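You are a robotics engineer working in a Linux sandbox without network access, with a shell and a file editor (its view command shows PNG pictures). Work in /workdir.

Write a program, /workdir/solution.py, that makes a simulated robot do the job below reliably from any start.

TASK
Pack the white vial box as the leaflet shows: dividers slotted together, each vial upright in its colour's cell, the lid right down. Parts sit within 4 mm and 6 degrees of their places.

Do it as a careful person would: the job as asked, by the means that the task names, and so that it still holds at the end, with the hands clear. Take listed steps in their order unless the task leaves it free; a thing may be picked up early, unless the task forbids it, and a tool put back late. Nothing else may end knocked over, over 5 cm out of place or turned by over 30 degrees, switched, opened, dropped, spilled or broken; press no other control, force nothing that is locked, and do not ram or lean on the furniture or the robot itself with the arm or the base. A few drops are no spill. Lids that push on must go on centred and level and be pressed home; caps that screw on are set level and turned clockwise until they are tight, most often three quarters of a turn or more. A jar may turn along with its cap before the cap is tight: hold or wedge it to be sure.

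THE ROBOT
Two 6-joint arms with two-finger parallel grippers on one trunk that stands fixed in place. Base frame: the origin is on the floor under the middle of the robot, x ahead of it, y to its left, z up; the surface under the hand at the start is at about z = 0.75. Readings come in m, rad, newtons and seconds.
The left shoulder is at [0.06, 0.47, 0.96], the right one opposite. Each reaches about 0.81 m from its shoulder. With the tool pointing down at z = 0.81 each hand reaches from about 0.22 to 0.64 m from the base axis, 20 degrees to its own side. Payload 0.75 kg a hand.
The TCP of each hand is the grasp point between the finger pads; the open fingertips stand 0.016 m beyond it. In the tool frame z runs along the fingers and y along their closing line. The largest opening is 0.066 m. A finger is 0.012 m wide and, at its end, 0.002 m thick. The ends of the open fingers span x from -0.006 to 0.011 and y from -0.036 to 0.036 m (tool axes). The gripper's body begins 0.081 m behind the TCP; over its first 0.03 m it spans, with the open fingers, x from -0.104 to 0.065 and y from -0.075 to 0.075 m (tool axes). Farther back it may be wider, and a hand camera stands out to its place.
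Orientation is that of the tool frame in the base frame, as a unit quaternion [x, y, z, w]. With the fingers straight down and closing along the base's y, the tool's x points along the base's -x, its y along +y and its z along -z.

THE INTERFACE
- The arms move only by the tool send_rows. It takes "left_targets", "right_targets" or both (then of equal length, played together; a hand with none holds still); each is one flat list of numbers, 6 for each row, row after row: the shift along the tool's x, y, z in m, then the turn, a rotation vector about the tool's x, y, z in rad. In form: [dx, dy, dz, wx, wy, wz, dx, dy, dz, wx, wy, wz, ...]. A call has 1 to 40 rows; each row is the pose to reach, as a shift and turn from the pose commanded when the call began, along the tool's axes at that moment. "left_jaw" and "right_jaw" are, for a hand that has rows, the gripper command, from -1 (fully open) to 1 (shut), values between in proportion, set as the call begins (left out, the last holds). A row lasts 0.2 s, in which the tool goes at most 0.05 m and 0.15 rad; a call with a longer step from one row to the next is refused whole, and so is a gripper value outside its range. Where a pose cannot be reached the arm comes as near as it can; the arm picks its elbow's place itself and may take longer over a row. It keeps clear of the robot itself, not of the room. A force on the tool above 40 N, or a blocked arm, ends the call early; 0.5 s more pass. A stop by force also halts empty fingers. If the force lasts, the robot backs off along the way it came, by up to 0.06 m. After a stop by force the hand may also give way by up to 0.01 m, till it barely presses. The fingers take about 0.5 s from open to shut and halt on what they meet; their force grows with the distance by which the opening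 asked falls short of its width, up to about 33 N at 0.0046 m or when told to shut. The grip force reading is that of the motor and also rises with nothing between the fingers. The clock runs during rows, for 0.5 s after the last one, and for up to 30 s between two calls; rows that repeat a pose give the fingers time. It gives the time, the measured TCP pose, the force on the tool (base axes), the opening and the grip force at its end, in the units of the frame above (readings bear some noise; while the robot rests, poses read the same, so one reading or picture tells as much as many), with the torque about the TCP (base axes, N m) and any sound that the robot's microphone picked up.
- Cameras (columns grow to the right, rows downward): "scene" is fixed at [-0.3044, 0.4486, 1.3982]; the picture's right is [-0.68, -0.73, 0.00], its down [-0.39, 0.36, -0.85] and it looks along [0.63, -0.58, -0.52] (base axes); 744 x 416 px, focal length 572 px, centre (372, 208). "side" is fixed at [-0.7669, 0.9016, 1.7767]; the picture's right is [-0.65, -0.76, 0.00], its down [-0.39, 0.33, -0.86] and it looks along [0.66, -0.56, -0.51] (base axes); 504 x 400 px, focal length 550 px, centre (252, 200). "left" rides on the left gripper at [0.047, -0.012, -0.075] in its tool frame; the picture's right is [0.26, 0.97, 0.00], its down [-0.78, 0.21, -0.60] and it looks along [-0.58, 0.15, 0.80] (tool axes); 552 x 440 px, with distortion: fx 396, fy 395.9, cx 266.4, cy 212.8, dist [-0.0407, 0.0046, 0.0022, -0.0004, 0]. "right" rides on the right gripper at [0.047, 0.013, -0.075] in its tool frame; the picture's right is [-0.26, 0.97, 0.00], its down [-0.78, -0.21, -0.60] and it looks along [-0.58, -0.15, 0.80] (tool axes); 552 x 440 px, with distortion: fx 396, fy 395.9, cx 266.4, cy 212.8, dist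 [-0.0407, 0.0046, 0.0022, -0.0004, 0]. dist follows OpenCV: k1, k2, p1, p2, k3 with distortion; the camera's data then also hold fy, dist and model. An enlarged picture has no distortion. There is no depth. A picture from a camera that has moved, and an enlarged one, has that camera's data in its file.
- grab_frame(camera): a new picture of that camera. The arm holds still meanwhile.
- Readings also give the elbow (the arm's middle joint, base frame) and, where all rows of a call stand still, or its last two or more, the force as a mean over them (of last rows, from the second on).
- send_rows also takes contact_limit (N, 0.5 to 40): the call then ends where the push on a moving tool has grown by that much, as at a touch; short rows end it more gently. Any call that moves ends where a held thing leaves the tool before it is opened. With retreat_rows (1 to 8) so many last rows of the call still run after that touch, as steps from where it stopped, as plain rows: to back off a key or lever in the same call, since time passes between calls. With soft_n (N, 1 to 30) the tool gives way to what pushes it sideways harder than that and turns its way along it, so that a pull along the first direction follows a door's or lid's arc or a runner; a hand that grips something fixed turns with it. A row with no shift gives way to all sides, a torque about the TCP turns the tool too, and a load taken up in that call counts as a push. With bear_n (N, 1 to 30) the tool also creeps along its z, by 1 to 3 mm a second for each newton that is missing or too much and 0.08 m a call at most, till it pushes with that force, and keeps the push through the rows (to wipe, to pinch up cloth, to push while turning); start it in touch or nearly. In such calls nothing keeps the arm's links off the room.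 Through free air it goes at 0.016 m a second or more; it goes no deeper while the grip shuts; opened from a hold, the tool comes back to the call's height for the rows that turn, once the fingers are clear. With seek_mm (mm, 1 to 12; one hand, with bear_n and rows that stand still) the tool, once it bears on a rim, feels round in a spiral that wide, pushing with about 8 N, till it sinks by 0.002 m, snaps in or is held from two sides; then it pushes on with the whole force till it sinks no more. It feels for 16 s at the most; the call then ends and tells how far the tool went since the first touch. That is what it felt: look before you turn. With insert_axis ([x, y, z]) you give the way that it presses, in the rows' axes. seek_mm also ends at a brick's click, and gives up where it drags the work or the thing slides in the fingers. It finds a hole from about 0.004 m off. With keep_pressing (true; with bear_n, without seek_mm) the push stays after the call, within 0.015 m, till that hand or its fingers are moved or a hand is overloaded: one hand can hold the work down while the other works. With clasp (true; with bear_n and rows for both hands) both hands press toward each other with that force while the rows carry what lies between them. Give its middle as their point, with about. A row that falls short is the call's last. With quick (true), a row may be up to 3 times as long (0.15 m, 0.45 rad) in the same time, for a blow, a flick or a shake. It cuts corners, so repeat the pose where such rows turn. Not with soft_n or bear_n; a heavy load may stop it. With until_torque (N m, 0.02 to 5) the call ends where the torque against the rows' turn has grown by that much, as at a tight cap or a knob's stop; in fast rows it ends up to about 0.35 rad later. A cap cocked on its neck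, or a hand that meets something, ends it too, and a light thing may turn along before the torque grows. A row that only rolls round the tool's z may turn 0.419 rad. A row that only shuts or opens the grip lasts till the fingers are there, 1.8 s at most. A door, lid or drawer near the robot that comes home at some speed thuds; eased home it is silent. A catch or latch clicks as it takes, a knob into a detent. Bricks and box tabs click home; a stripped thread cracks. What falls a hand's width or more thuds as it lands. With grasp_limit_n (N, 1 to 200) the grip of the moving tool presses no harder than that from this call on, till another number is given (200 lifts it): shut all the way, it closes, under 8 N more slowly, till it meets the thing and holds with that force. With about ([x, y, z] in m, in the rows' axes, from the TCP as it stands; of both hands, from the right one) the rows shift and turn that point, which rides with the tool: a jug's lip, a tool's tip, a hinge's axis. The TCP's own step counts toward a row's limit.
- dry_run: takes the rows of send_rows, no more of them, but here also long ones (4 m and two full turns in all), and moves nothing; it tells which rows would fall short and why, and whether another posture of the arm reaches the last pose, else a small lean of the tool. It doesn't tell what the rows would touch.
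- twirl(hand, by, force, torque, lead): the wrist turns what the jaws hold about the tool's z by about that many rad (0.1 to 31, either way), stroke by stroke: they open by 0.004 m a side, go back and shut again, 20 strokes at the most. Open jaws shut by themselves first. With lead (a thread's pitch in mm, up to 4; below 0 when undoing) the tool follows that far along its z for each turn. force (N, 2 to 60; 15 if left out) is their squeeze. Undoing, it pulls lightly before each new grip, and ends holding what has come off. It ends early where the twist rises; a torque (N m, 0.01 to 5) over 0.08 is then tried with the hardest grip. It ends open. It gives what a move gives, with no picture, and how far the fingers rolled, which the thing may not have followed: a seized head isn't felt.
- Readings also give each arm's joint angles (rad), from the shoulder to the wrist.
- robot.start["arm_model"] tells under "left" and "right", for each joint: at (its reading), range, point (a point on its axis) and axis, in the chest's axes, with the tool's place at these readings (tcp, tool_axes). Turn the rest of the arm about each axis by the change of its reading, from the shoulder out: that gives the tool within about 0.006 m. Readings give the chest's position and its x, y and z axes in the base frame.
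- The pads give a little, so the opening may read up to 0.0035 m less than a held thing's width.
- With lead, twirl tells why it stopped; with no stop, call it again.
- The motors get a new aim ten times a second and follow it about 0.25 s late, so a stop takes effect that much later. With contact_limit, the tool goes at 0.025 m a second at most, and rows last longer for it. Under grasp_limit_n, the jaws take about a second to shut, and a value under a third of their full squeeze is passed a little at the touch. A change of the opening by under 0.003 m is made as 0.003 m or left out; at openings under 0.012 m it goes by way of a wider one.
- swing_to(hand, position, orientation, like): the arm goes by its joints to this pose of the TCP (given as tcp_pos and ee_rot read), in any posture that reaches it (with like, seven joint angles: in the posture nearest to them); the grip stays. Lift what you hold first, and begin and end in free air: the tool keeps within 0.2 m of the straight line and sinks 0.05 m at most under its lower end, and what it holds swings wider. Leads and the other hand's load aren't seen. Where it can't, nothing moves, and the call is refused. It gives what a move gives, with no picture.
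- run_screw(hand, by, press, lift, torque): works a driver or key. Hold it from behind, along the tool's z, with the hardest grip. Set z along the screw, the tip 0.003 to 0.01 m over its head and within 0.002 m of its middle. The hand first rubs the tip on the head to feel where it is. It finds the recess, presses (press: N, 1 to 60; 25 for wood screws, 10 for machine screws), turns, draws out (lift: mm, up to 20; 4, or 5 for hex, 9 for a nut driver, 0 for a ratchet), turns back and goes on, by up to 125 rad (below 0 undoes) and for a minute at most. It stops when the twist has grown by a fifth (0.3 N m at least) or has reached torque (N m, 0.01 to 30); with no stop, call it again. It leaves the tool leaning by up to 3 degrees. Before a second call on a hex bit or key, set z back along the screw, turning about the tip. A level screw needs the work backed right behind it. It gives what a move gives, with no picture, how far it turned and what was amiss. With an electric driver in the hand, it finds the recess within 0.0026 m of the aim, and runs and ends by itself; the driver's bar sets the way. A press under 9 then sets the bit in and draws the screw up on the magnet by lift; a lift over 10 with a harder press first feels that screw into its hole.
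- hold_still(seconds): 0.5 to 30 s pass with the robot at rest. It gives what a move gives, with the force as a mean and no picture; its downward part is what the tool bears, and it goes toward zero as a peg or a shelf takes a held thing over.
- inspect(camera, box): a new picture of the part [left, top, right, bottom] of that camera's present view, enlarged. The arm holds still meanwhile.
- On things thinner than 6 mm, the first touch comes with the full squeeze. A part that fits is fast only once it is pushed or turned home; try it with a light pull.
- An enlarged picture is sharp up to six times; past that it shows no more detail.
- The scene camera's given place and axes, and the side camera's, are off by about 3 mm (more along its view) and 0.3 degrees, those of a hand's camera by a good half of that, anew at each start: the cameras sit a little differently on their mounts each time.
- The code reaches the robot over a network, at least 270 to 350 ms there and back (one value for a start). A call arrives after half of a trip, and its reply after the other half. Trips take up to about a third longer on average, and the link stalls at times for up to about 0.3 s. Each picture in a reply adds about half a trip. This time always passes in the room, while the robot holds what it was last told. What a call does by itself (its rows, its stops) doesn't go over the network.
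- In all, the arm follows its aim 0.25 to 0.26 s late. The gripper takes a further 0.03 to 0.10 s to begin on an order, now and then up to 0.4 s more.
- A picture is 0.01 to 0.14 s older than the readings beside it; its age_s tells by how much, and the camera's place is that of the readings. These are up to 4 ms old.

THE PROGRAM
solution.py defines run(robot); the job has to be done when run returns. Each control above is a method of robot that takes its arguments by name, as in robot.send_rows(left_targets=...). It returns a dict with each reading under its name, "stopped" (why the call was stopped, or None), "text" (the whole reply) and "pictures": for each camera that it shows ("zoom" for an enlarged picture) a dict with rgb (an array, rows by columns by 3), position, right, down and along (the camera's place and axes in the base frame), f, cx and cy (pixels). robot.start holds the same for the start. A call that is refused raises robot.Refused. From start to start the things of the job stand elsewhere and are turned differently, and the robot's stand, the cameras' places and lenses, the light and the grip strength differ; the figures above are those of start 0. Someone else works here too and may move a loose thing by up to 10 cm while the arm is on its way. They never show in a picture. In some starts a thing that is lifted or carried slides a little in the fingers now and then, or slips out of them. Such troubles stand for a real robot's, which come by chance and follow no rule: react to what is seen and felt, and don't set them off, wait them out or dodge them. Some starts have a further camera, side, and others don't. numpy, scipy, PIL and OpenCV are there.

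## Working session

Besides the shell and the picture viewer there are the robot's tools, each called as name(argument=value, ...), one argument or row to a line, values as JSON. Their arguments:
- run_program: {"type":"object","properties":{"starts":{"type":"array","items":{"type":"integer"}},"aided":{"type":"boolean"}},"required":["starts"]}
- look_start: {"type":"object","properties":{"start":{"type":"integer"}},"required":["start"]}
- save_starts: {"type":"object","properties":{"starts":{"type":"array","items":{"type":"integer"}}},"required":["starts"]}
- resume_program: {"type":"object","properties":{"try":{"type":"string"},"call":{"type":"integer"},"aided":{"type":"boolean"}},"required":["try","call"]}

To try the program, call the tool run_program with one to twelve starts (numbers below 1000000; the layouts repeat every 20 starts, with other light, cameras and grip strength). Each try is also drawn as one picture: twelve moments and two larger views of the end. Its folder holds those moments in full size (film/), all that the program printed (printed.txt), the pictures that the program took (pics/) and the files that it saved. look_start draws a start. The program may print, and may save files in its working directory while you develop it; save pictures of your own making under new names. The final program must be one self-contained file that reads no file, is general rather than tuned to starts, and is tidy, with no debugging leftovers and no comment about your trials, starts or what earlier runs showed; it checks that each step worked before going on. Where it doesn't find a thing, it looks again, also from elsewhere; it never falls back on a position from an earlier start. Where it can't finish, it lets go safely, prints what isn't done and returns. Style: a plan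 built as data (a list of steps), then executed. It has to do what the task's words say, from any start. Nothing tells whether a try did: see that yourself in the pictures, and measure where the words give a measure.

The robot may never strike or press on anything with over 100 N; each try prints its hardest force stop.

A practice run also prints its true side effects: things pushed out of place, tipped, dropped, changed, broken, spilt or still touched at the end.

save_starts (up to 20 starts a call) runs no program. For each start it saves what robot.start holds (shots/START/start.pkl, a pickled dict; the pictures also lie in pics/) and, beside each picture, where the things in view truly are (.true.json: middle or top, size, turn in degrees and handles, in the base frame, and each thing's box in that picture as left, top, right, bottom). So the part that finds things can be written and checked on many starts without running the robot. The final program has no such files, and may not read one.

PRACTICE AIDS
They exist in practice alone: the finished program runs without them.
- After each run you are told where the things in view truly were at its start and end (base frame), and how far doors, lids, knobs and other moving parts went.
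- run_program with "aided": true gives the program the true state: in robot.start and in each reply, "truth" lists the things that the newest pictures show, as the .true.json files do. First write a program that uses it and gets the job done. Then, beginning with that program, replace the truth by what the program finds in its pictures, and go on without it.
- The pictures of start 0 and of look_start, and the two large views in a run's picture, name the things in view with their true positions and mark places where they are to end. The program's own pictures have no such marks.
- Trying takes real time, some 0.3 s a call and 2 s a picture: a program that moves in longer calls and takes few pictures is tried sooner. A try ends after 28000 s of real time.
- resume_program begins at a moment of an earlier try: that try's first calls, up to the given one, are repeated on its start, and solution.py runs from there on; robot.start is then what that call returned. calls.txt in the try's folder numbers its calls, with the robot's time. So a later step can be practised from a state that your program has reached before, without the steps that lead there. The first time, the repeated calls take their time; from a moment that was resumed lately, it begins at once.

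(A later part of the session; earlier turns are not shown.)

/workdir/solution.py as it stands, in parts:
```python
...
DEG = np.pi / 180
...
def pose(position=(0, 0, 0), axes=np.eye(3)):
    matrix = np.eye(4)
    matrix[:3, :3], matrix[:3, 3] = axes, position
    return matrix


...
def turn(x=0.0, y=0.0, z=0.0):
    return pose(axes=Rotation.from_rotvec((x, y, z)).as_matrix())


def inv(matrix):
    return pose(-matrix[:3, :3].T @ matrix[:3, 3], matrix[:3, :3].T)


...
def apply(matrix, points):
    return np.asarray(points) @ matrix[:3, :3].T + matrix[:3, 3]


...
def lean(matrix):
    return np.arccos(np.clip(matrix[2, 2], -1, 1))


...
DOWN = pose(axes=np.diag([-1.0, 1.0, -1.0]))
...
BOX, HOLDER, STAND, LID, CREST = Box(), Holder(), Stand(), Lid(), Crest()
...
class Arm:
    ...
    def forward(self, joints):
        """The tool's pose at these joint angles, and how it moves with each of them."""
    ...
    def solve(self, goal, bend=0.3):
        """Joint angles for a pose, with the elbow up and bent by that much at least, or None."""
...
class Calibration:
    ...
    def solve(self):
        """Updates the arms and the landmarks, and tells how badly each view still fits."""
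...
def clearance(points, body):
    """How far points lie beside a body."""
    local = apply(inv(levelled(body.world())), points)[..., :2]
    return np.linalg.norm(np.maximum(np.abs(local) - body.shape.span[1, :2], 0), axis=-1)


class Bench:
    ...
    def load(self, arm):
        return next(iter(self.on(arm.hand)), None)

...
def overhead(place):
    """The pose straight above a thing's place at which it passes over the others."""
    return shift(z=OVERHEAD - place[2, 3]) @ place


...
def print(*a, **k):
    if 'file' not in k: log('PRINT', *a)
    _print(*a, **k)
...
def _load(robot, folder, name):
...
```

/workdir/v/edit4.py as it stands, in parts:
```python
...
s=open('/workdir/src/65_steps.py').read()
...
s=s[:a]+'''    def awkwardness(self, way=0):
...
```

```bash
cd /workdir && cat src/40_arm.py
```

```text
# ---------------------------------------------------------------- the arms

class Trouble(Exception):
    """A step did not go as it should."""


def about(axis, angle):
    cross = np.array([[0, -axis[2], axis[1]], [axis[2], 0, -axis[0]], [-axis[1], axis[0], 0]])
    return np.eye(3) + np.sin(angle) * cross + (1 - np.cos(angle)) * cross @ cross


def camera_pose(picture):
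    return pose(picture["position"], square_up(np.array([picture[k] for k in ("right", "down", "along")]).T))


class Arm:
    """One arm. Poses are true ones; what is read and what is commanded stay inside this class."""

    MOTORS = [0, 1, 3, 4, 5, 6]
    SAG = np.array([0, 0.043, 0.033, 0, 0, 0])                     # rad for each m of lever
    FRICTION = np.array([0.005, 0.012, 0.0065, 0.002, 0.002, 0.004])  # rad that a joint trails its aim
    STRAIGHT, OPEN = 0.195, 0.066

    def __init__(self, robot, side):
        self.robot, self.side = robot, side
        model, chest = robot.start["arm_model"][side], np.array(robot.start["chest position"])
        self.rest, points, axes, self.limits = (np.array(model[key], float)[self.MOTORS]
                                                for key in ("at", "point", "axis", "range"))
        self.points, self.axes = points + chest, unit(axes)
        self.tool = pose(model["tcp"] + chest, square_up(np.array(model["tool_axes"]).T))
        self.shoulder = self.points[1]
        self.offset, self.joints, self.way, self.synced = np.zeros(6), self.rest, np.zeros(6), False
        self.whim, self.dice = 0, np.random.default_rng(0)    # chance in the choice between ways of working
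        self.hand = Body(None, np.eye(4))
        self.take(robot.start)
        self.aim = self.read.copy()
        self.picture = robot.start["pictures"][side]
        self.size = np.array(self.picture["rgb"].shape[1::-1])
        self.mount = self.plain_mount = self.find_mount(inv(self.read) @ camera_pose(self.picture))

    # kinematics

    def forward(self, joints):
        """The tool's pose at these joint angles, and how it moves with each of them."""
        axes, origin, lines, pivots = np.eye(3), np.zeros(3), [], []
        for axis, point, angle in zip(self.axes, self.points, joints - self.rest):
            lines.append(axes @ axis)
            pivots.append(axes @ point + origin)
            axes = axes @ about(axis, angle)
            origin = pivots[-1] - axes @ point
        tool = pose(origin, axes) @ self.tool
        return tool, np.c_[np.cross(lines, tool[:3, 3] - pivots), lines].T

    def refine(self, goal, joints):
        for _ in range(25):
            tool, jacobian = self.forward(joints)
            miss = np.r_[goal[:3, 3] - tool[:3, 3], tool[:3, :3] @ to_step(inv(tool) @ goal)[3:]]
            if np.abs(miss).max() < 1e-6:
                return joints
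            step = np.linalg.solve(jacobian.T @ jacobian + 1e-8 * np.eye(6), jacobian.T @ miss)
            joints = joints + step * min(1, 0.4 / np.abs(step).max())
        return None

    def solve(self, goal, bend=0.3):
        """Joint angles for a pose, with the elbow up and bent by that much at least, or None."""
        wrist, home = goal[:3, 3] - 0.2 * goal[:3, 2] - self.shoulder, self.points[4] - self.shoulder
        if np.linalg.norm(wrist) > 0.606:
            return None
        seed = np.array([self.rest[0], 0.3, 1.4, 0, 1.4, 0])
        seed[0] += self.axes[0, 2] * wrap(np.arctan2(wrist[1], wrist[0]) - np.arctan2(home[1], home[0]))
        seed[5] = heading(inv(self.forward(seed)[0]) @ goal)
        joints = self.refine(goal, seed)
        if joints is None:
            return None
        joints[5] = wrap(joints[5])
        inside = (joints > self.limits[:, 0] + 0.15).all() and (joints < self.limits[:, 1] - 0.15).all()
        return joints if inside and joints[2] > self.STRAIGHT + bend and joints[4] > 0.3 else None

    def command(self, joints, way):
        """The pose to ask for so that the joints, coming that way, get to these angles."""
        sag = -self.SAG * self.forward(joints)[1][2]
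        return self.forward(joints - self.offset - sag + self.FRICTION * way)[0]

    # readings

    def take(self, reply):
        side = self.side
        self.gap, self.push = reply[side + "_finger_gap"], reply[side + "_ft_force"][2]
        self.hand.shape = hand_shape(round(self.gap, 4))
        self.locate(pose(reply[side + "_tcp_pos"], Rotation.from_quat(reply[side + "_ee_rot"]).as_matrix()),
                    np.array(reply[side + "_joint angles"])[self.MOTORS])

    def locate(self, read, near):
        joints = self.refine(read, near)
        self.read, self.joints = read, near if joints is None else joints
        self.hand.place = self.forward(self.joints + self.offset)[0]

    @property
    def place(self):
        return self.hand.place

    def find_mount(self, given):
        """The camera's place on the hand, by where the fingers show in its picture."""
        picture = self.picture
        lens = np.array([[picture["f"], 0, picture["cx"] - 0.5], [0, picture["fy"], picture["cy"] - 0.5], [0, 0, 1]])
        square = lens.copy()
        square[1, 1] = square[0, 0]
        rgb = cv2.undistort(np.asarray(picture["rgb"]), lens, np.array(picture["dist"]), None, square)
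        view = View({**picture, "rgb": rgb}, Body(None, np.eye(4)), given)
        fingers = Body(self.hand.shape, np.eye(4))
        fit([view], {fingers: spread(2, 2.5, 0.15, 0.15)}, tries=100)
        return inv(fingers.place) @ given

    def vantages(self, target):
        """Postures, well above the bench, from which the camera sees a point aslant between the fingers."""
        postures, eye = [], self.mount[:3, 3]
        slants = ((-25, 20), (-25, 32), (-12, 20), (-12, 40), (0, 30), (0, 44), (12, 44))
        for yaw, (pitch, angle), distance in itertools.product(range(0, 360, 30), slants, (0.26, 0.32, 0.38)):
            sight = eye + distance * unit((-np.tan(angle * DEG), -eye[1] / 0.09, 1))
            goal = shift(*target) @ turn(z=yaw * DEG) @ turn(y=pitch * DEG) @ DOWN @ shift(*-sight)
            if goal[2, 3] > CRUISE and 0.24 < goal[0, 3] < target[0] + 0.04:
                postures.append(self.solve(goal))
        return [joints for joints in postures if joints is not None]

    def pixels(self, points, place):
        """Where points show in the camera's whole picture, with the hand at a place."""
        local, lens = apply(inv(place @ self.mount), points), self.picture
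        return lens["f"] * local[:, :2] / np.maximum(local[:, 2:], 0.02) + (lens["cx"], lens["cy"])

    def look(self, points=None, margin=12):
        """A picture from the hand's camera once the arm has come to rest, enlarged to the given points."""
        box = np.r_[0, 0, self.size]
        if points is not None and len(points):
            pixels = np.clip(self.pixels(points, self.place), 0, box[2:])
            middle = (pixels.min(0) + pixels.max(0)) / 2
            half = box[2:] / 2 * np.clip(((np.ptp(pixels, axis=0) + 2 * margin) / box[2:]).max(), 1 / 5, 1)
            middle = np.clip(middle, half, box[2:] - half)
            box = np.r_[middle - half, middle + half]
        self.take(self.robot.hold_still(seconds=0.7))
        picture = self.robot.inspect(camera=self.side, box=[round(float(x)) for x in box])["pictures"]["zoom"]
        view = View(picture, Body(self.hand.shape, self.place), self.mount)
        view.arm, view.joints = self, self.joints
        return view

    def rebase(self, view):
        """Brings the camera's place in an earlier view up to date with the calibration."""
        view.hand.place, view.mount = self.forward(view.joints + self.offset)[0], self.mount
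        return view

    # moves

    def ask(self, control, **arguments):
        try:
            return control(**arguments)
        except self.robot.Refused as refusal:
            raise Trouble(f"the {self.side} arm refuses a move: {refusal}") from None

    def send(self, aims, gap=None, **options):
        """Plays commanded poses, one for each row."""
        if gap is not None:
            options[self.side + "_jaw"] = float(np.clip(1 - 2 * gap / self.OPEN, -1, 1))
        for first in range(0, len(aims), 22):
            rows = [to_step(inv(self.aim) @ aim) for aim in aims[first:first + 22]]
            reply = self.ask(self.robot.send_rows, **{self.side + "_targets": np.ravel(rows).tolist()}, **options)
            self.aim = aims[first:first + 22][-1]
            self.heed(reply)

    def heed(self, reply):
        """Takes the readings. After a move that ended early the commanded pose is only roughly known."""
        self.take(reply)
        if reply["stopped"] or "out of reach" in reply["text"]:
            self.aim = self.read if reply["stopped"] else self.command(self.joints + self.offset, self.way)
            self.synced = False
            raise Trouble(f"the {self.side} arm was stopped: {reply['stopped'] or 'out of reach'}")

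    def swing(self, joints):
        """Goes by the joints through free air, which also makes the commanded pose known again."""
        aim = self.command(joints, 0)
        reply = self.ask(self.robot.swing_to, hand=self.side, position=aim[:3, 3].tolist(),
                         orientation=Rotation.from_matrix(aim[:3, :3]).as_quat().tolist(),
                         like=np.insert(joints - self.offset, 2, 0).tolist())
        self.aim, self.way, self.synced = aim, np.zeros(6), True
        self.heed(reply)

    def effort(self, *goals):
        """How awkward it is to work at these poses; infinite where one is out of reach."""
        postures = [self.solve(goal, 0.45) for goal in goals]
        if any(joints is None for joints in postures):
            return np.inf
        ahead = max(apply(goal, hand_shape(self.OPEN).vertices)[:, 0].max() for goal in goals)
        bend, roll = min(joints[2] for joints in postures) - self.STRAIGHT, postures[0][5]
        return (self.whim * self.dice.random() + 0.15 * abs(roll - self.joints[5]) + 2 * max(abs(roll) - 2.4, 0)
                + 6 * max(0.8 - bend, 0) + 25 * max(ahead - 0.55, 0))

    def move(self, *goals, pace=0.035, gap=None):
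        """Straight lines through the goals, with each joint's aim led by what its friction takes."""
        start, joints, aims = self.place, self.joints + self.offset, []
        stuck = joints
        for goal in goals:
            end = self.solve(goal, 0.1)
            if end is None:
                raise Trouble(f"the {self.side} arm does not reach {goal[:3, 3].round(3)}")
            turning = max(np.abs(end - joints).max(), np.linalg.norm(to_step(inv(start) @ goal)[3:]))
            count = int(np.ceil(max(np.linalg.norm((goal - start)[:3, 3]) / pace, turning / min(0.12, 4 * pace), 1)))
            for part in np.arange(1, count + 1) / count:
                between = joints + (end - joints) * part
                exact = self.refine(pose(start[:3, 3] + (goal - start)[:3, 3] * part,
                                         self.forward(between)[0][:3, :3]), between)
                between = between if exact is None else exact
                moves = np.abs(between - stuck) > 0.001
                self.way, stuck = np.where(moves, np.sign(between - stuck), self.way), np.where(moves, between, stuck)
                aims.append(self.command(between, self.way))
            start, joints = goal, end
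        self.send(self.spaced(aims), gap)

    def spaced(self, aims):
        """The same poses, with rows put in where a step is too long."""
        rows = [self.aim]
        for aim in aims:
            last, step = rows[-1], to_step(inv(rows[-1]) @ aim)
            count = int(max(np.linalg.norm(step[:3]) / 0.047, np.linalg.norm(step[3:]) / 0.14)) + 1
            rows += [last @ from_step(step * k / count) for k in range(1, count + 1)]
        return rows[1:]

    def glide(self, goal, point, slack=None):
        """Shifts the aim by what a point of the tool lacks, and tells what it then still lacks.

        The orientation is left alone, which keeps the wrist from wandering. Slack is let out at the end."""
        way = apply(goal, point) - apply(self.place, point)
        count = int(np.linalg.norm(way) / (4 * MM)) + 1
        aims = [shift(*(way * k / count)) @ self.aim for k in range(1, count + 1)]
        self.send(aims if slack is None else aims + [aims[-1], shift(*slack) @ aims[-1]])
        return apply(goal, point) - apply(self.place, point)

    def held_up(self, goal, point):
        """Whether something under the tool, and not just the joints' friction, keeps it above a pose."""
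        return (apply(self.place, point) - apply(goal, point))[2] > 3 * MM and self.push > 5.5

    def settle(self, goal, point, within=0.8 * MM, onward=(0, 0, 0), gap=None):
        """Comes down on a pose with the waist, shoulder and elbow all turning, till a point of the tool is right.

        The waist comes from the side that suits the onward way, and is eased so that it does not creep on."""
        tool, jacobian = self.forward(self.refine(goal, self.joints))
        waist, shoulder, elbow = unit(jacobian[:3, :3].T + np.cross(jacobian[3:, :3].T, -0.2 * tool[:3, 2]))
        waist = waist * np.copysign(1, waist @ onward)
        way = (shoulder + elbow) / -(shoulder + elbow)[2] + 0.4 * waist
        far, near, close = (shift(*(-back * MM * way)) @ goal for back in (26, 14, 7))
        slack = None if waist @ onward > 0.2 else -2 * MM * waist
        for attempt in range(5):
            self.move(far, near, pace=0.012, gap=gap)
            for last, stage in ((near, close), (close, goal)):
                if self.held_up(last, point):
                    raise Trouble(f"the {self.side} hand meets something on its way down")
                miss = self.glide(stage, point, slack if stage is goal else None)
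            askew = np.linalg.norm(to_step(inv(self.place) @ goal)[3:])
            if max(np.linalg.norm(miss[:2]), askew / 20) < within * (1 + 0.3 * attempt):
                return
        raise Trouble(f"the {self.side} hand does not come to rest at its place")

    def grip(self, gap, force=200):
        """Opens or shuts the fingers where the hand stands."""
        self.send([self.aim] * 2, gap, grasp_limit_n=force)
```

```bash
cd /workdir && sed -n '80,140p' dbg.py; grep -n "def travel" -A32 src/50_bench.py; grep -n "def rise" -A14 src/50_bench.py; ls runs/041_start65/film
```

```text
    for a, f in zip(P.arms, d['arms']):
        a.__dict__.update(f); a.hand.shape = hand_shape(round(a.gap, 4)); a.locate(a.read, a.joints)
    T = [Body(shapes[b[0]], b[1], colour=b[3]) for b in d['bodies']]; nodes = [P.left.hand, P.right.hand] + T
    for t, b in zip(T, d['bodies']): t.parent = None if b[2] is None else nodes[b[2]]; t.home = (None if b[4] is None else nodes[b[4]], b[5])
    P.box, P.stand, P.holder, P.lid = T[:4]; P.dividers, P.vials = T[4:8], T[8:]; _T['packer'] = P; _T['calls'] = d['call']
    pickle.dump(robot.start, open('state0.pkl', 'wb'))
    return P
def carry_out(packer, name, *a):
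    if not _T['calls']: pickle.dump({k: v for k, v in packer.left.robot.start.items()}, open('state0.pkl', 'wb'))
    if packer.vials: _dump(packer, name)
    _T['packer'] = packer; log('====', name); return _co(packer, name, *a)
_sw = Packer.swing
def swing(self, view, card):
    _T['quiet'] += 1
    try: r = _sw(self, view, card)
    finally: _T['quiet'] -= 1
    log(f'INSIDE o{view._n} x {card.place[0, 3] / MM:.1f} swing {r / DEG:.1f}'); return r
Packer.swing = swing
def run(robot):
    try: _run(_Spy(robot))
    except Exception: log('CRASH', traceback.format_exc()); raise
    log('cpu', time.process_time())
62:    def travel(self, arm, goal, gap=None):
63-        self.withdraw(self.other(arm))
64-        self.cross(arm, goal, gap)
65-
66-    def cross(self, arm, goal, gap=None):
67-        self.rise(arm)
68-        if not arm.synced:
69-            arm.swing(arm.joints + arm.offset)
70-        arm.move(goal, gap=gap)
71-
72-    def withdraw(self, arm):
73-        """Takes a hand out of the middle, to its own side."""
74-        side = np.sign(arm.shoulder[1])
75-        if arm.place[1, 3] * side < 0.3:
76-            goals = [shift(0.3, 0.34 * side, CRUISE) @ turn(z=yaw * DEG) @ DOWN for yaw in range(0, 360, 15)]
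77-            self.cross(arm, min(goals, key=arm.effort), None if self.load(arm) else arm.OPEN)
78-
79-    def view_from(self, arm, joints, points=None, margin=30):
80-        """A picture from a posture, or None where the hand is full or cannot get there."""
81-        if joints is None or self.load(arm):
82-            return None
83-        if arm.forward(joints)[0][1, 3] * np.sign(arm.shoulder[1]) < 0.3:
84-            self.withdraw(self.other(arm))
85-        self.rise(arm)
86-        try:
87-            arm.swing(joints)
88-        except Trouble:
89-            return None
90-        if arm.gap < arm.OPEN - 3 * MM:
91-            arm.grip(arm.OPEN)
92-        return arm.look(points, margin)
93-
94-    def survey(self):
56:    def rise(self, arm):
57-        """Straight up until the hand and its load pass over everything."""
58-        lowest = min(apply(body.world(), body.shape.vertices)[:, 2].min() for body in (arm.hand, *self.on(arm.hand)))
59-        if lowest < OVERHEAD - 6 * MM:
60-            arm.move(shift(z=OVERHEAD - lowest) @ arm.place, pace=0.02)
61-
62-    def travel(self, arm, goal, gap=None):
63-        self.withdraw(self.other(arm))
64-        self.cross(arm, goal, gap)
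65-
66-    def cross(self, arm, goal, gap=None):
67-        self.rise(arm)
68-        if not arm.synced:
69-            arm.swing(arm.joints + arm.offset)
70-        arm.move(goal, gap=gap)
00_0s.png
01_36s.png
02_95s.png
03_136s.png
04_194s.png
05_297s.png
06_412s.png
07_631s.png
08_739s.png
09_865s.png
10_1066s.png
11_1200s.png
```

```bash
cd /workdir && cat > t10.py <<'E'
import pickle,sys,os
os.chdir('/tmp')
src=open('/workdir/solution.py').read()
G={}
exec(compile(src,'s','exec'),G)
globals().update(G)
class R: Refused=Exception
r=R()
P=_load(r,'041_start65','lid')
arm=P.right
a=pickle.load(open('/workdir/runs/041_start65/o62.pkl','rb')); b=pickle.load(open('/workdir/runs/041_start65/o63.pkl','rb'))
lidA=[s for s in a['state'] if s[0]=='lid'][0][1]; lidB=[s for s in b['state'] if s[0]=='lid'][0][1]
held=inv(b['hand'])@lidB
print('lid in hand',held.round(3))
for w in (np.eye(4),turn(z=np.pi)):
    start=overhead(lidA@w)@inv(held)
    print('start',start[:3,3],lean(start@DOWN)/DEG)
start=overhead(lidA)@inv(held)
goal=b['hand']
j=arm.solve(start,0.1); e=arm.solve(goal,0.1); print(j,e)
box=P.box
for part in np.linspace(0,1,21):
    bt=j+(e-j)*part
    p=pose(start[:3,3]+(goal-start)[:3,3]*part, arm.forward(bt)[0][:3,:3])
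    V=apply(p@held,LID.vertices); k=V[:,2].argmin()
    print(round(part,2),(V[k]*1000-(0,0,750)).round(), 'lean',round(lean(p@held)/DEG), 'clear of box', (clearance(V,box).min()*1000).round())
E
python3 t10.py 2>&1 | tail -40
```

```text
lid in hand [[-0.9 -0.   0.4 -0. ]
 [ 0.   1.   0.   0. ]
 [-0.4 -0.  -0.9  0. ]
 [ 0.   0.   0.   1. ]]
start [ 0.5 -0.4  0.9] 21.095549287953904
start [ 0.5 -0.4  0.9] 27.870197823064572
[ 0.3  0.2  1.9 -0.3  0.7 -2.4] [1.  0.3 1.8 0.4 0.8 2.1]
0.0 [ 553. -353.   96.] lean 4 clear of box 62.0
0.05 [ 521. -403.   92.] lean 7 clear of box 34.0
0.1 [ 501. -390.   87.] lean 13 clear of box 11.0
0.15 [ 479. -375.   81.] lean 18 clear of box 8.0
0.2 [ 458. -357.   76.] lean 24 clear of box 0.0
0.25 [ 436. -336.   72.] lean 29 clear of box 0.0
0.3 [ 415. -313.   68.] lean 33 clear of box 0.0
0.35 [ 395. -288.   66.] lean 36 clear of box 0.0
0.4 [ 376. -261.   65.] lean 39 clear of box 0.0
0.45 [ 359. -234.   66.] lean 40 clear of box 0.0
0.5 [ 388. -250.   67.] lean 41 clear of box 0.0
0.55 [ 365. -229.   65.] lean 40 clear of box 0.0
0.6 [ 343. -206.   64.] lean 39 clear of box 0.0
0.65 [ 323. -181.   65.] lean 37 clear of box 0.0
0.7 [ 304. -155.   68.] lean 33 clear of box 0.0
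0.75 [ 287. -128.   71.] lean 29 clear of box 0.0
0.8 [ 272. -101.   76.] lean 24 clear of box 14.0
0.85 [260. -73.  82.] lean 19 clear of box 34.0
0.9 [250. -46.  88.] lean 13 clear of box 41.0
0.95 [243. -21.  95.] lean 7 clear of box 55.0
1.0 [238.   4. 100.] lean 0 clear of box 76.0
```

```bash
cd /workdir && cat mock.py; cat mockg.py | head -60
```

```text
# ideal robot, no vision: checks planning on the 20 layouts. usage: mock.py [-v] layouts
from rep import *
import time
G['Arm'].SAG=np.zeros(6); G['Arm'].FRICTION=np.zeros(6)
G['Arm'].find_mount=lambda s,g:g
V='-v' in sys.argv
_gl=G['Arm'].glide
G['Arm'].glide=lambda s,g,p,slack=None:_gl(s,g,p)
class Mock:
    Refused=RuntimeError
    def __init__(s,i): s.start=pickle.load(open(f'/workdir/shots/{i}/start.pkl','rb')); s.calls=0; s.worst={}; s.notes=[]
    def reply(s,side,p,gap):
        a=getattr(s.P,side); q=a.refine(p,a.joints) if not hasattr(s,'q') else s.q
        if hasattr(s,'q'): del s.q
        assert q is not None; s.calls+=1
        return {'stopped':None,'text':'',side+'_ft_force':(0,0,0),side+'_finger_gap':gap,side+'_tcp_pos':p[:3,3],side+'_ee_rot':Rotation.from_matrix(p[:3,:3]).as_quat(),side+'_joint angles':np.insert(q,2,0)}
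    def swing_to(s,hand,position,orientation,like):
        s.q=np.array(like)[Arm.MOTORS]; return s.reply(hand,pose(position,Rotation.from_quat(orientation).as_matrix()),getattr(s.P,hand).gap)
    def send_rows(s,**k):
        side='left' if 'left_targets' in k else 'right'; a=getattr(s.P,side); rows=np.reshape(k[side+'_targets'],(-1,6)); gap=a.gap; q=a.joints
        if side+'_jaw' in k:
            gap=(1-k[side+'_jaw'])/2*.066
            if gap==0 and 'grasp_limit_n' in k: gap=GRIPS[s.target.shape].width*MM
        h=hand_shape(round(gap,4)); others=[(b,b.outline()) for b in s.P.things() if not s.P.carrier(b)]
        for r in rows:
            p=a.aim@from_step(r); q=a.refine(p,q)
            low=apply(p,h.vertices)[:,2].min()-TABLE
            if low<3*MM: s.notes.append(f'table {low*1000:.0f}')
            for b,o in others:
                d=min(h.distance(apply(inv(p),o)),b.shape.distance(apply(inv(b.world())@p,h.vertices)) if b.shape in (STAND,LID) else 1)/MM
                if d<0.5 and b is not s.target: s.worst[(s.step,str(b))]=min(d,s.worst.get((s.step,str(b)),9)); V and print('      HIT',b,round(d,1),(p[:3,3]*1000).round(),round(gap*1000),[f.name for f in __import__('traceback').extract_stack()][-6:-2])
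        s.q=q; return s.reply(side,a.aim@from_step(rows[-1]),gap)
def good(*b,**k): pass
G['fit']=good; G['evidence']=lambda *a:1
def setup(i):
    r=Mock(i); P=r.P=Packer(r); T=truth(i)
    P.box,P.stand,P.holder,P.lid=(Body(sh,T[n]) for sh,n in ((BOX,'box'),(STAND,'stand'),(HOLDER,'holder'),(LID,'lid')))
    P.dividers=[Body(LONG if h>20 else SHORT,shift(x*MM,y*MM,.005),P.holder) for x,y,h in HOLDER.SEATS]
    P.vials=[Body(VIAL,shift(*c[:2],c[2]-.039),colour=n) if c[2]>.78 else Body(LYING,shift(*c[:2],.75)@turn(z=8*DEG),colour=n) for n,c in T['vials']]
    for a in P.arms: a.swing(a.joints); P.withdraw(a) if a is P.left else 0
    P.observe=P.sight_vial=P.fit_load=P.picture=good; P.circle=lambda *a:[0]; P.lid.hits=P.lid.samples=np.ones(3)*99
    r.target=None; g=P.grasp
    def grasp(arm,body,tools=None):
        r.target=body; g(arm,body,tools); r.log.append(f'{arm.side[0]}{lean(arm.place@DOWN)/DEG:.0f}')
        if V: print('   grasp',arm.side,body,(body.world()[:3,3]*1000).round(),'lean',round(lean(arm.place@DOWN)/DEG),'q',arm.joints)
    br=P.bring
    def bring(arm,*a):
        x=br(arm,*a); c=P.in_sight(arm,arm.place,P.box).min()
        if c<20: r.log.append(f'(see {c})')
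        return x
    P.bring=bring
    li0=P.look_inside
    def li(arm,cards):
        class Done(Exception): pass
        def look(*a): raise Done
        arm.look=look
        try: li0(arm,cards)
        except Done: pass
        r.log.append(f'eye {((inv(P.box.place)@arm.place@arm.mount)[:3,3]*1000).round()} lean {lean(arm.place@DOWN)/DEG:.0f} {[int(P.in_sight(arm,arm.place,c)[0]) for c in P.dividers[1:]]} box {P.in_sight(arm,arm.place,P.box)}')
    P.swing=lambda *a:0
    P.look_inside=li
    P.grasp=grasp; return r,P
if __name__=='__main__':
  for i in [int(a) for a in sys.argv[1:] if a!='-v']:
    r,P=setup(i); t=time.time(); out=[]; b0=P.box.place.copy()
    for name,action,args in make_plan()[5:]:
        r.step=name; r.log=[]
        if V: print(name)
        try: action(P,*args)
        except Trouble as e: out.append(f'FAIL {name}: {e}'); break
        out.append('>'.join(r.log))
    print(i,f'{time.time()-t:.0f}s',r.calls,'box',((P.box.place-b0)[:2,3]*1000).round(),' '.join(out),{k:round(v,1) for k,v in r.worst.items()},set(r.notes) or '',flush=True)
# planning fuzz on generated layouts. usage: mockg.py seeds   (seeds >= 1000 have a lying vial)
import mock, sys, time
from mock import *
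def generate(seed):
    rng=np.random.default_rng(seed); N=rng.normal
    s=np.array([rng.choice([.34,.39,.44],p=[.5,.35,.15]),rng.choice([-.01,.04,.09,.14,.19,.24,.29],p=[.02,.1,.16,.26,.26,.18,.02])])
    at=lambda x,y,yaw,z=.75: shift(s[0]+x*MM,s[1]+y*MM,z)@turn(z=yaw*DEG)
    while True:
        T=dict(stand=at(0,0,-90),box=at(N(29,3),rng.uniform(-275,-228),rng.uniform(-115,-65)),holder=at(N(-15,12),N(-478,6),N(-90,11)))
        T['lid']=T['holder']@shift(rng.uniform(-.095,.05),rng.uniform(.085,.15),.004)@turn(z=rng.uniform(0,6.28))
        B={n:Body(sh,T[n]) for sh,n in ((BOX,'box'),(STAND,'stand'),(HOLDER,'holder'),(LID,'lid'))}
        local=apply(inv(T['holder']),B['lid'].outline())
        if clearance(B['box'].outline(),B['holder']).min()>.02 and local[:,1].min()>.02 and clearance(B['lid'].outline(),B['box']).min()>.03 and B['lid'].outline()[:,0].max()<s[0]+.2: break
    holes=[('red',32,25),('red',-32,-25),('yellow',-32,75),('yellow',32,-75),('green',-32,-75),('green',32,75),('blue',32,-25),('blue',-32,25)]
    p=np.array([.02,.02,.03,.3,.8,.45,.02,.02]); loose=rng.random(8)<p; lying=rng.choice(8,p=p/p.sum()) if seed>=1000 else -1
    vials=[]; obst=[B['box'],B['stand'],B['holder']]
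    for k,(n,x,y) in enumerate(holes):
        v=Body(VIAL,at(x,y,0,.754),colour=n)
        while loose[k] or k==lying:
            r,a=rng.uniform(40,215),rng.uniform(0,6.28); X,Y=x+r*np.cos(a),y+r*np.sin(a)
            v=Body(LYING if k==lying else VIAL,at(X,Y,rng.uniform(0,360)),colour=n); pts=v.outline()
            if -160<X<36 and -270<Y<205 and pts[:,0].min()>.204 and all(clearance(pts,b).min()>1.5*MM for b in obst): obst.append(v); break
        vials.append(v)
    T['vials']=[]
    return s,T,vials
def build(seed):
    s,T,vials=generate(seed); mock.truth=lambda i:T
    r,P=setup(seed%20); P.vials=vials
    return s,r,P
if __name__=='__main__':
  for seed in [int(a) for a in sys.argv[1:] if a!='-v']:
    s,r,P=build(seed)
    note=' '.join(f'LY {v.colour} {((v.place[:2,3]-s)*1000).round()} {heading(v.place)/DEG:.0f}' for v in P.vials if v.shape is LYING)
    t=time.time(); out=[]; b0=P.box.place.copy()
    for name,action,args in make_plan()[5:]:
        r.step=name; r.log=[]
        if V: print(name)
        for attempt in range(4):
            for a in P.arms: a.whim=.3*max(attempt-1,0)
            try:
                P.astray.clear()
                if attempt: P.recover()
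                action(P,*args); break
            except Trouble as e: r.log.append(f'[{name}: {e}]')
        else: out.append('FAIL '+'>'.join(dict.fromkeys(r.log))); break
        out.append('>'.join(x for x in r.log if not x.startswith('eye')))
    reach=np.linalg.norm((apply(P.box.world(),CELLS)-P.right.shoulder)[:,:2],axis=1).max()
    print(seed,s,note,f'{time.time()-t:.0f}s','box',((P.box.place-b0)[:2,3]*1000).round(),f'{reach:.3f}',' '.join(out).replace('l0>r0','.').replace('r0',','),{k:round(float(v),1) for k,v in r.worst.items()} or '',set(r.notes) or '',flush=True)
```

```bash
cd /workdir && cat src/50_bench.py
```

```text
# ---------------------------------------------------------------- what stands where

SURVEY = (("left", 0.34, 0, 18), ("right", -0.06, -20, 12), ("right", -0.2, 10, 15), ("right", -0.34, 0, 18),
          ("right", -0.45, 20, 15), ("left", 0.06, 20, 16), ("left", 0.15, -20, 12), ("left", 0.24, 0, 15))


def best_of(candidates, least, enough):
    """The best of some scored candidates; the search ends at one that is good enough."""
    best = None
    for score, candidate in candidates:
        if score > least:
            least, best = score, candidate
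        if least > enough:
            break
    return best


def clearance(points, body):
    """How far points lie beside a body."""
    local = apply(inv(levelled(body.world())), points)[..., :2]
    return np.linalg.norm(np.maximum(np.abs(local) - body.shape.span[1, :2], 0), axis=-1)


class Bench:
    """The arms, the things on the bench as they were last seen, and the ways of finding them."""

    def __init__(self, robot):
        self.left, self.right = self.arms = Arm(robot, "left"), Arm(robot, "right")
        self.calibration = Calibration(self.arms)
        self.box = self.stand = self.holder = self.lid = None
        self.dividers, self.vials, self.astray = [], [], []
        self.views, self.surveys = [], 0

    def things(self):
        return [body for body in (self.box, self.stand, self.holder, self.lid, *self.dividers, *self.vials) if body]

    def around(self, body):
        return [other for other in self.things() if np.linalg.norm(other.middle() - body.middle()) < 0.2]

    def on(self, parent):
        return [body for body in self.things() if body.parent is parent]

    def load(self, arm):
        return next(iter(self.on(arm.hand)), None)

    def carrier(self, body):
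        return next((arm for arm in self.arms if body.parent is arm.hand), None)

    # getting about

    def other(self, arm):
        return self.right if arm is self.left else self.left

    def rise(self, arm):
        """Straight up until the hand and its load pass over everything."""
        lowest = min(apply(body.world(), body.shape.vertices)[:, 2].min() for body in (arm.hand, *self.on(arm.hand)))
        if lowest < OVERHEAD - 6 * MM:
            arm.move(shift(z=OVERHEAD - lowest) @ arm.place, pace=0.02)

    def travel(self, arm, goal, gap=None):
        self.withdraw(self.other(arm))
        self.cross(arm, goal, gap)

    def cross(self, arm, goal, gap=None):
        self.rise(arm)
        if not arm.synced:
            arm.swing(arm.joints + arm.offset)
        arm.move(goal, gap=gap)

    def withdraw(self, arm):
        """Takes a hand out of the middle, to its own side."""
        side = np.sign(arm.shoulder[1])
        if arm.place[1, 3] * side < 0.3:
            goals = [shift(0.3, 0.34 * side, CRUISE) @ turn(z=yaw * DEG) @ DOWN for yaw in range(0, 360, 15)]
            self.cross(arm, min(goals, key=arm.effort), None if self.load(arm) else arm.OPEN)

    def view_from(self, arm, joints, points=None, margin=30):
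        """A picture from a posture, or None where the hand is full or cannot get there."""
        if joints is None or self.load(arm):
            return None
        if arm.forward(joints)[0][1, 3] * np.sign(arm.shoulder[1]) < 0.3:
            self.withdraw(self.other(arm))
        self.rise(arm)
        try:
            arm.swing(joints)
        except Trouble:
            return None
        if arm.gap < arm.OPEN - 3 * MM:
            arm.grip(arm.OPEN)
        return arm.look(points, margin)

    def survey(self):
        """Pictures of the whole bench; each further survey takes them from other places."""
        views, near, aside = [], self.surveys % 3, self.surveys % 2
        self.surveys += 1
        for side, y, yaw, pitch in SURVEY:
            arm = getattr(self, side)
            goal = (shift(0.25 + 0.045 * near, y + 0.05 * np.sign(y) * aside, 1.12 - 0.025 * near)
                    @ turn(z=yaw * (1 - 2 * aside) * DEG) @ turn(y=(pitch - 4 * near) * DEG) @ DOWN)
            views.append(self.view_from(arm, arm.solve(goal)))
        return [view for view in views if view]

    def circle(self, arm, body, count, taken, zoom=True):
        """Pictures of a body from postures that differ as much as they can."""
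        postures = arm.vantages(body.middle())
        for _ in range(min(count, len(postures))):
            taken.append(max(postures, key=lambda joints: min(
                np.linalg.norm((joints - other) * (1, 1, 1, 1, 1, 0.4)) for other in taken or [arm.joints])))
            view = self.view_from(arm, taken[-1], body.corners() if zoom else None, 40)
            if view:
                yield view

    def views_about(self, body):
        arm = min(self.arms, key=lambda arm: (bool(self.load(arm)), np.linalg.norm(arm.shoulder - body.middle())))
        return list(self.circle(arm, body, 3, [], zoom=False))

    def search(self, find, last=None):
        """Tries the pictures at hand, then new ones of the last known place, then a new survey."""
        if self.views and find(self, [view.arm.rebase(view) for view in self.views]):
            return
        if last is not None and find(self, self.views_about(last)):
            return
        self.views = self.survey()
        if not find(self, self.views):
            raise Trouble(f"{last or 'it'} does not show in the pictures")

    def miss(self, body, how="is not where it was"):
        self.astray.append(body)
        raise Trouble(f"{body} {how}")

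    def find_astray(self):
        """Looks for the things that have been moved or have got out of the fingers."""
        finders = {BOX: Bench.find_box, LID: Bench.find_lid, VIAL: Bench.find_vials, LYING: Bench.find_vials}
        while self.astray:
            body, self.views = self.astray[0], []
            if body.shape in (VIAL, LYING):
                self.vials = [vial for vial in self.vials if vial.parent and vial is not body]
                self.views = self.views_about(body) + self.survey()
                self.follow(self.stand, self.views)
            self.search(finders.get(body.shape, Bench.find_holder), body)
            self.astray.remove(body)

    # finding

    def calibrate(self, arm, landmarks):
        """Whether the landmarks, each with a number of views, were seen well enough to calibrate the arm."""
        taken, before = [], dict(self.calibration.sightings)
        for landmark, count in landmarks:
            for view in self.circle(arm, landmark, count, taken):
                self.calibration.add(view, landmark)
        self.calibration.polish()
        if self.calibration.count(arm, landmarks[0][0]) >= landmarks[0][1] - 1:
            return True
        self.calibration.sightings = before
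        self.calibration.solve()
        return False

    def calibrate_right(self, views):
        """Finds the box, and calibrates the right arm on it."""
        views = sorted(views, key=lambda view: view.arm is not self.right)
        box = best_of(((evidence(body) + 0.3 * min(1, sum(label_showing([view], body, side) for side in (1, -1))), body)
                       for view in views for body in matches(BOX, view, spread(4, 10, 3, 3), 2)), 0.52, 0.72)
        if box is None or not self.calibrate(self.right, [(box, 4)]):
            return False
        views = [view.arm.rebase(view) for view in (*self.calibration.sightings, *views) if view.arm is self.right]
        if label_showing(views, box, 1) > label_showing(views, box, -1):
            self.calibration.turn_round(box)
        self.box = box
        return True

    def calibrate_left(self, views):
        """Finds the stand, and calibrates the left arm on it and on the box."""
        stand = best_of(((evidence(body) + 0.08 * count, body) for view in views if view.arm is self.left
                         for body, count in stands(view)), 0.75, np.inf)
        if stand is None or not self.calibrate(self.left, [(stand, 3), (self.box, 1)]):
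            return False
        self.stand = stand
        return True

    def follow(self, body, views):
        """Finds the box or the stand again, turned by less than a quarter turn."""
        def candidates():
            outlines = (guess for view in views for guess in rectangles(view, body.shape, 2))
            for guess in itertools.chain([levelled(body.world())], outlines):
                moved = Body(body.shape, guess @ turn(z=np.pi * (np.cos(heading(guess) - heading(body.world())) < 0)))
                inside = [Body(part.shape, part.place, moved) for part in self.on(body)]
                fit(views, {moved: spread(3, 0.5, 0.2, 2)}, inside, tries=24)
                yield evidence(moved, *inside), moved
        found = best_of(candidates(), 0.48, 0.6)
        if found:
            body.place = found.place
        return found

    def find_box(self, views):
        return self.follow(self.box, views)

    def find_holder(self, views):
        def candidates():
            for view in sorted(views, key=lambda view: abs(view.world()[1, 3] + 0.3)):
                for guess, flip in itertools.product(rectangles(view, HOLDER, 2), (0, np.pi)):
                    holder = Body(HOLDER, guess @ turn(z=flip))
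                    cards = [Body(LONG if half > 20 else SHORT, shift(x * MM, y * MM, HOLDER.TOP * MM), holder)
                             for x, y, half in HOLDER.SEATS]
                    fit(views, {holder: spread(3, 0.5, 0.2, 2)}, cards, tries=16)
                    yield evidence(holder, *sorted(cards, key=evidence)[taken:]), (holder, cards)
        taken = sum(card.parent is not self.holder for card in self.dividers)
        found = best_of(candidates(), 0.47, 0.55)
        if found and self.holder:
            self.holder.place, seats = found[0].place, sorted(found[1], key=evidence, reverse=True)
            for card in self.on(self.holder) + [card for card in self.dividers if self.carrier(card)]:
                seat = seats.pop([seat.shape for seat in seats].index(card.shape))
                card.home = self.holder, seat.place
                card.place = card.place if self.carrier(card) else seat.place
        elif found:
            self.holder, self.dividers = found
        return found

    def find_lid(self, views):
        def guesses():
            for height in (BOX.SHOULDER, BOX.SHOULDER + 10, BOX.TOP) if self.lid else ():
                yield self.box.place @ shift(z=height * MM)
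            for view in sorted(views, key=lambda view: abs(view.world()[1, 3] + 0.3)):
                yield from (guess @ shift(z=4 * MM) for guess in rectangles(view, LID, 3)
                            if clearance(guess[:3, 3], self.box) > 20 * MM)

        def candidates():
            for lid in (Body(LID, guess) for guess in guesses()):
                fit(views, {lid: spread(3, 3, 4, 2)}, tries=24)
                yield evidence(lid) + 0.3 * print_showing(views, lid), lid
        found = best_of(candidates(), 0.55, 0.8)
        self.lid = found or self.lid
        return found

    def find_vials(self, views):
        """Adds the vials that are not known yet, and tells whether there are two of each colour now."""
        def level(point):
            return TABLE + sum(top * MM for body, top in tops if clearance(point, body) == 0)

        def lying(colour):
            for view, height in itertools.product(views, (TABLE, *(TABLE + top * MM for _, top in tops))):
                for vial in (Body(LYING, place, colour=name) for name, place in lying_vials(view, height)
                             if name == colour and level(place[:3, 3]) == height):
                    others = self.around(vial)
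                    if not any(hidden(vial.middle()[None], view.world()[:3, 3], body, 3 * MM)[0] for body in others):
                        fit([view], {vial: LYING_DOUBT}, hiding=others, tries=24)
                        yield evidence(vial), vial

        def wanting(unsure=()):
            colours = [vial.colour for vial in self.vials if vial not in unsure]
            return [colour for colour in HUES if colours.count(colour) < 2]

        tops = ((self.box, BOX.TOP - 1.5), (self.stand, STAND.TOP))
        sightings, seen_once = [cap for view in views for cap in caps(view)], []
        for colour, point in sightings:
            if all(np.linalg.norm(vial.middle()[:2] - point[:2]) > 16 * MM for vial in self.vials):
                floor = TABLE + STAND.FLOOR * MM * (level(point) > TABLE)
                self.vials.append(Body(VIAL, shift(*point[:2], floor), colour=colour))
                if sum(np.linalg.norm(other - point) < 16 * MM for _, other in sightings) == 1:
                    seen_once.append(self.vials[-1])
        for colour in [*HUES] * 2:
            if colour in wanting(seen_once):
                self.vials += filter(None, [best_of(lying(colour), 0.3, 0.5)])
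        self.vials = [vial for vial in self.vials if vial not in seen_once or vial.colour in wanting(seen_once)]
        return not wanting()
```

```bash
cd /workdir && cat rep.py | head -30; cat par.sh; nproc; grep -n "def hand_shape" -B3 -A32 src/20_shapes.py; grep -n "def distance" -A10 src/20_shapes.py
```

```text
# offline replay of survey data (runs 015/016) + truth
from dev import *
import pickle,glob
from lay import layout
STANDS={2:(.34,.09),10:(.34,.24),12:(.39,.19),16:(.34,.24)}
def truth(i):
    L=layout(i); T={}
    def P(t,z): return shift(*t['centre'][:2],z)@turn(z=t['yaw']*DEG)
    for t in L:
        n=t['name']
        if n=='white vial box': T['box']=P(t,.75)
        if n.startswith('long'): T['long']=P(t,.755); T['holder']=P(t,.75)@shift(.02,.01)
        if n=='white box lid': T['lid']=P(t,t['centre'][2]-.0255); T['lidtilt']=t['tilt']
        if n=='vial stand': T['stand']=P(t,.75)
        if 'sealed' in n: T.setdefault('vials',[]).append((n.split()[0],np.array(t['centre'])))
    if 'stand' not in T: T['stand']=shift(*STANDS[i],.75)@turn(z=-np.pi/2)
    return T
class Replay:
    def __init__(s,i):
        s.start=pickle.load(open(f'/workdir/shots/{i}/start.pkl','rb'))
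        s.files=sorted(glob.glob(f'/workdir/runs/01[56]_start{i}/pics/*zoom.png')); s.k=0
    def hold_still(s,seconds):
        c=pic(s.files[s.k]); side=s.side; st=s.start; rd=pose(st[side+'_tcp_pos'],Rotation.from_quat(st[side+'_ee_rot']).as_matrix())
        m=inv(rd)@campose(st['pictures'][side]); nom=m.copy(); nom[:3,3]=(.04685,.01288,-.07545) if side=='right' else (.04685,-.0123,-.0761)
        d=rd[:3,:3]@(m-nom)[:3,3]; h=shift(*-d)@campose(c)@inv(nom); q=s.arm.solve(h,0.0); q=s.arm.joints if q is None else q
        return {side+'_ft_force':(0,0,0),side+'_finger_gap':st[side+'_finger_gap'],side+'_tcp_pos':h[:3,3],side+'_ee_rot':Rotation.from_matrix(h[:3,:3]).as_quat(),side+'_joint angles':np.insert(q,2,0)}
    def inspect(s,camera,box):
        s.k+=1; return {'pictures':{'zoom':pic(s.files[s.k-1])}}
ORDER='LRRRRRRRRLLLLLLL'
def views(i,arms=None):
export OPENBLAS_NUM_THREADS=1; (python3 $1 0 1 2 3 4 5 6 7 8 9 > v/o1.txt 2>&1 &  python3 $1 10 11 12 13 14 15 16 17 18 19 > v/o2.txt 2>&1; wait); cat v/o1.txt v/o2.txt
2
44:    def distance(self, points):
45-        """About how far the nearest of the points is from the solids; below zero where one is inside."""
46-        return min((points @ planes[:, :3].T + planes[:, 3]).max(1).min(initial=1) for planes in self.solids)
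47-
48-
49-class Box(Shape):
50-    """The open box. Its origin is under the middle of its floor, and its label looks along -y."""
51-
52-    NAME = "box"
53-    INNER, NECK, OUTER = (53, 26), (55.1, 28.1), (58, 30.9)
54-    FLOOR, SHOULDER, TOP, HALF = 3.1, 34, 56, OUTER
```

```bash
cd /workdir && cat dev.py | head -30; sed -n 1,48p src/20_shapes.py; grep -n "class Hand" -A48 src/20_shapes.py; grep -n "class Body" -A48 src/*.py | head -70
```

```text
import glob,json,cv2,numpy as np,sys,os
np.set_printoptions(precision=2,suppress=True,linewidth=200)
def load_src(upto='99'):
    g={}
    for f in sorted(glob.glob('/workdir/src/*.py')):
        if os.path.basename(f)[:2]<=upto: exec(compile(open(f).read(),f,'exec'),g)
    return g
G=load_src(); globals().update({k:v for k,v in G.items() if not k.startswith('__')})
from mont import mont
def pic(path):
    c=json.load(open(path[:-4]+'.json')); c['rgb']=cv2.imread(path)[...,::-1].copy(); return c
def campose(c): return pose(c['position'],square_up(np.array([c['right'],c['down'],c['along']]).T))
def draw(view,probes,sc=1):
    im=cv2.resize(np.clip(view.rgb[...,::-1]*1.0*150/np.percentile(view.rgb,80),0,255).astype(np.uint8),None,fx=sc,fy=sc,interpolation=cv2.INTER_CUBIC)
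    for p in probes:
        if p.view is not view: continue
        for u,h in zip(p.pixels,p.hits):
            u=((u+.5)*sc-.5)*16
            cv2.circle(im,(int(u[0]),int(u[1])),20,(0,255,0) if h>.4 else (0,0,255),-1,cv2.LINE_AA,4)
    return im


# ---------------------------------------------------------------- shapes of the things

class Shape:
    """Straight edges to look for, and convex solids that hide what lies behind them. Built in mm."""

    def __init__(self):
        self.edges, self.solids, self.vertices = [], [], np.zeros((0, 3))

    def line(self, start, end, bright=(0, 0, 0), facing=(0, 0, 0)):
        """An edge; bright points to its lighter side, and it counts only as seen from facing."""
        start, end = np.array(start, float) * MM, np.array(end, float) * MM
        count = max(1, round(np.linalg.norm(end - start) / (4 * MM)))
        for k in range(count):
            self.edges.append((start + (end - start) * (k + 0.5) / count, (end - start) * 0.42 / count, bright, facing))

    def frame(self, half_x, half_y, z, outward=0, upward=0, facing=(0, 0, 0)):
        """A level rectangle of edges."""
        for nx, ny in ((1, 0), (-1, 0), (0, 1), (0, -1)):
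            middle, along = np.array([nx * half_x, ny * half_y, z]), np.array([ny * half_x, nx * half_y, 0])
            self.line(middle - along, middle + along, (nx * outward, ny * outward, upward), facing)

    def solid(self, corners):
        hull = ConvexHull(np.array(corners, float) * MM)
        self.solids.append(np.unique(hull.equations.round(7), axis=0))
        self.vertices = np.concatenate([self.vertices, hull.points])
        self.span = np.array([self.vertices.min(0), self.vertices.max(0)])
        self.corners = np.array(list(itertools.product(*self.span.T)))

    def block(self, xs, ys, zs):
        self.solid(list(itertools.product(xs, ys, zs)))

    def table(self):
        return [np.array(column, float) for column in zip(*self.edges)]

    def outline(self, eye=UP):
        """Points on the edges, half the stretch that each stands for, and its lighter side."""
        points, along, bright, facing = self.table
        keep = ((eye - points) * facing).sum(1) >= 0
        return points[keep], along[keep], bright[keep]

    def distance(self, points):
        """About how far the nearest of the points is from the solids; below zero where one is inside."""
        return min((points @ planes[:, :3].T + planes[:, 3]).max(1).min(initial=1) for planes in self.solids)


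205:class Hand(Shape):
206-    """The fingers at an opening and the gripper's body, in the tool frame."""
207-
208-    TIP, PAD = 15.6, 3.4
209-
210-    def __init__(self, gap):
211-        super().__init__()
212-        self.fingers = []
213-        for side in (1, -1):
214-            tip, middle, root = (self.section(gap / MM, side, z) for z in (self.TIP, -20, -60))
215-            self.solid(tip + root)
216-            self.fingers.append(np.array(tip + root) * MM)
217-            for _ in range(3):
218-                self.line(tip[0], tip[1], (0, -side, 0))
219-            self.line(tip[0], middle[0], (-1, 0, 0))
220-            self.line(tip[2], middle[2], (0, side, 1))
221-            self.block((-30, 30), (side * (gap / MM / 2 + 3), side * (gap / MM / 2 + 42)), (-81, -43))
222-        self.block((-104, 30), (-75, 75), (-150, -81))
223-        self.block((30, 70), (-75, 75), (-150, -87))
224-
225-    @classmethod
226-    def section(cls, gap, side, z):
227-        """The corners of a finger's cross-section."""
228-        up = (cls.TIP - z) / 35
229-        back, front = -1.45 - 12.3 * up, 8.25 + 7 * up
230-        inner, outer = side * (gap / 2 + 3.3 * up), side * (gap / 2 + 2.3 + 15.4 * up)
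231-        return [(back, inner, z), (front, inner, z), (front, outer, z), (back, outer, z)]
232-
233-
234-BOX, HOLDER, STAND, LID, CREST = Box(), Holder(), Stand(), Lid(), Crest()
235-LONG, SHORT = Divider(52.5, (27, 0, -27)), Divider(25.5, ())
236-VIAL, LYING = Vial(np.eye(4)), Vial(shift(-Vial.HEIGHT / 2 * MM, 0, Vial.RADIUS * MM) @ turn(y=np.pi / 2))
237-hand_shape = functools.cache(Hand)
src/30_vision.py:5:class Body:
src/30_vision.py-6-    """A shape at a pose. With a parent, the pose is given in the parent's frame."""
src/30_vision.py-7-
src/30_vision.py-8-    def __init__(self, shape, place, parent=None, colour=None):
src/30_vision.py-9-        self.shape, self.place, self.parent, self.colour = shape, place.copy(), parent, colour
src/30_vision.py-10-        self.home = parent, self.place
src/30_vision.py-11-        self.hits, self.samples, self.variance = np.zeros(3), np.zeros(3), np.eye(6)
src/30_vision.py-12-
src/30_vision.py-13-    def world(self):
src/30_vision.py-14-        return self.place if self.parent is None else self.parent.world() @ self.place
src/30_vision.py-15-
src/30_vision.py-16-    def attach(self, parent):
src/30_vision.py-17-        """From now on it moves with the parent, or with None stands by itself."""
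src/30_vision.py-18-        self.place, self.parent = self.world() if parent is None else inv(parent.world()) @ self.world(), parent
src/30_vision.py-19-
src/30_vision.py-20-    def corners(self):
src/30_vision.py-21-        return apply(self.world(), self.shape.corners)
src/30_vision.py-22-
src/30_vision.py-23-    def middle(self):
src/30_vision.py-24-        return self.corners().mean(0)
src/30_vision.py-25-
src/30_vision.py-26-    def outline(self, eye=UP):
src/30_vision.py-27-        return apply(self.world(), self.shape.outline(apply(inv(self.world()), eye))[0])
src/30_vision.py-28-
src/30_vision.py-29-    def __str__(self):
src/30_vision.py-30-        return " ".join(filter(None, ("the", self.colour, self.shape.NAME)))
src/30_vision.py-31-
src/30_vision.py-32-
src/30_vision.py-33-class View:
src/30_vision.py-34-    """A picture without distortion, taken by a camera that is mounted on a hand."""
src/30_vision.py-35-
src/30_vision.py-36-    def __init__(self, picture, hand, mount):
src/30_vision.py-37-        self.rgb = np.asarray(picture["rgb"])
src/30_vision.py-38-        self.f, self.centre = picture["f"], np.array([picture["cx"], picture["cy"]]) - 0.5
src/30_vision.py-39-        self.size = np.array(self.rgb.shape[1::-1])
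src/30_vision.py-40-        self.hand, self.mount = hand, mount
src/30_vision.py-41-        level = np.median(self.rgb) * 0.15 + 8
src/30_vision.py-42-        self.tone = np.log(cv2.GaussianBlur(self.rgb.astype(np.float32), (0, 0), 0.6) + np.float32(level))
src/30_vision.py-43-
src/30_vision.py-44-    def world(self):
src/30_vision.py-45-        return self.hand.world() @ self.mount
src/30_vision.py-46-
src/30_vision.py-47-    def pixels(self, points):
src/30_vision.py-48-        local = apply(inv(self.world()), points)
src/30_vision.py-49-        return self.f * local[..., :2] / np.maximum(local[..., 2:], 1e-3) + self.centre
src/30_vision.py-50-
src/30_vision.py-51-    def inside(self, pixels, margin=0):
src/30_vision.py-52-        return ((pixels >= margin) & (pixels <= self.size - 1 - margin)).all(-1)
src/30_vision.py-53-
```

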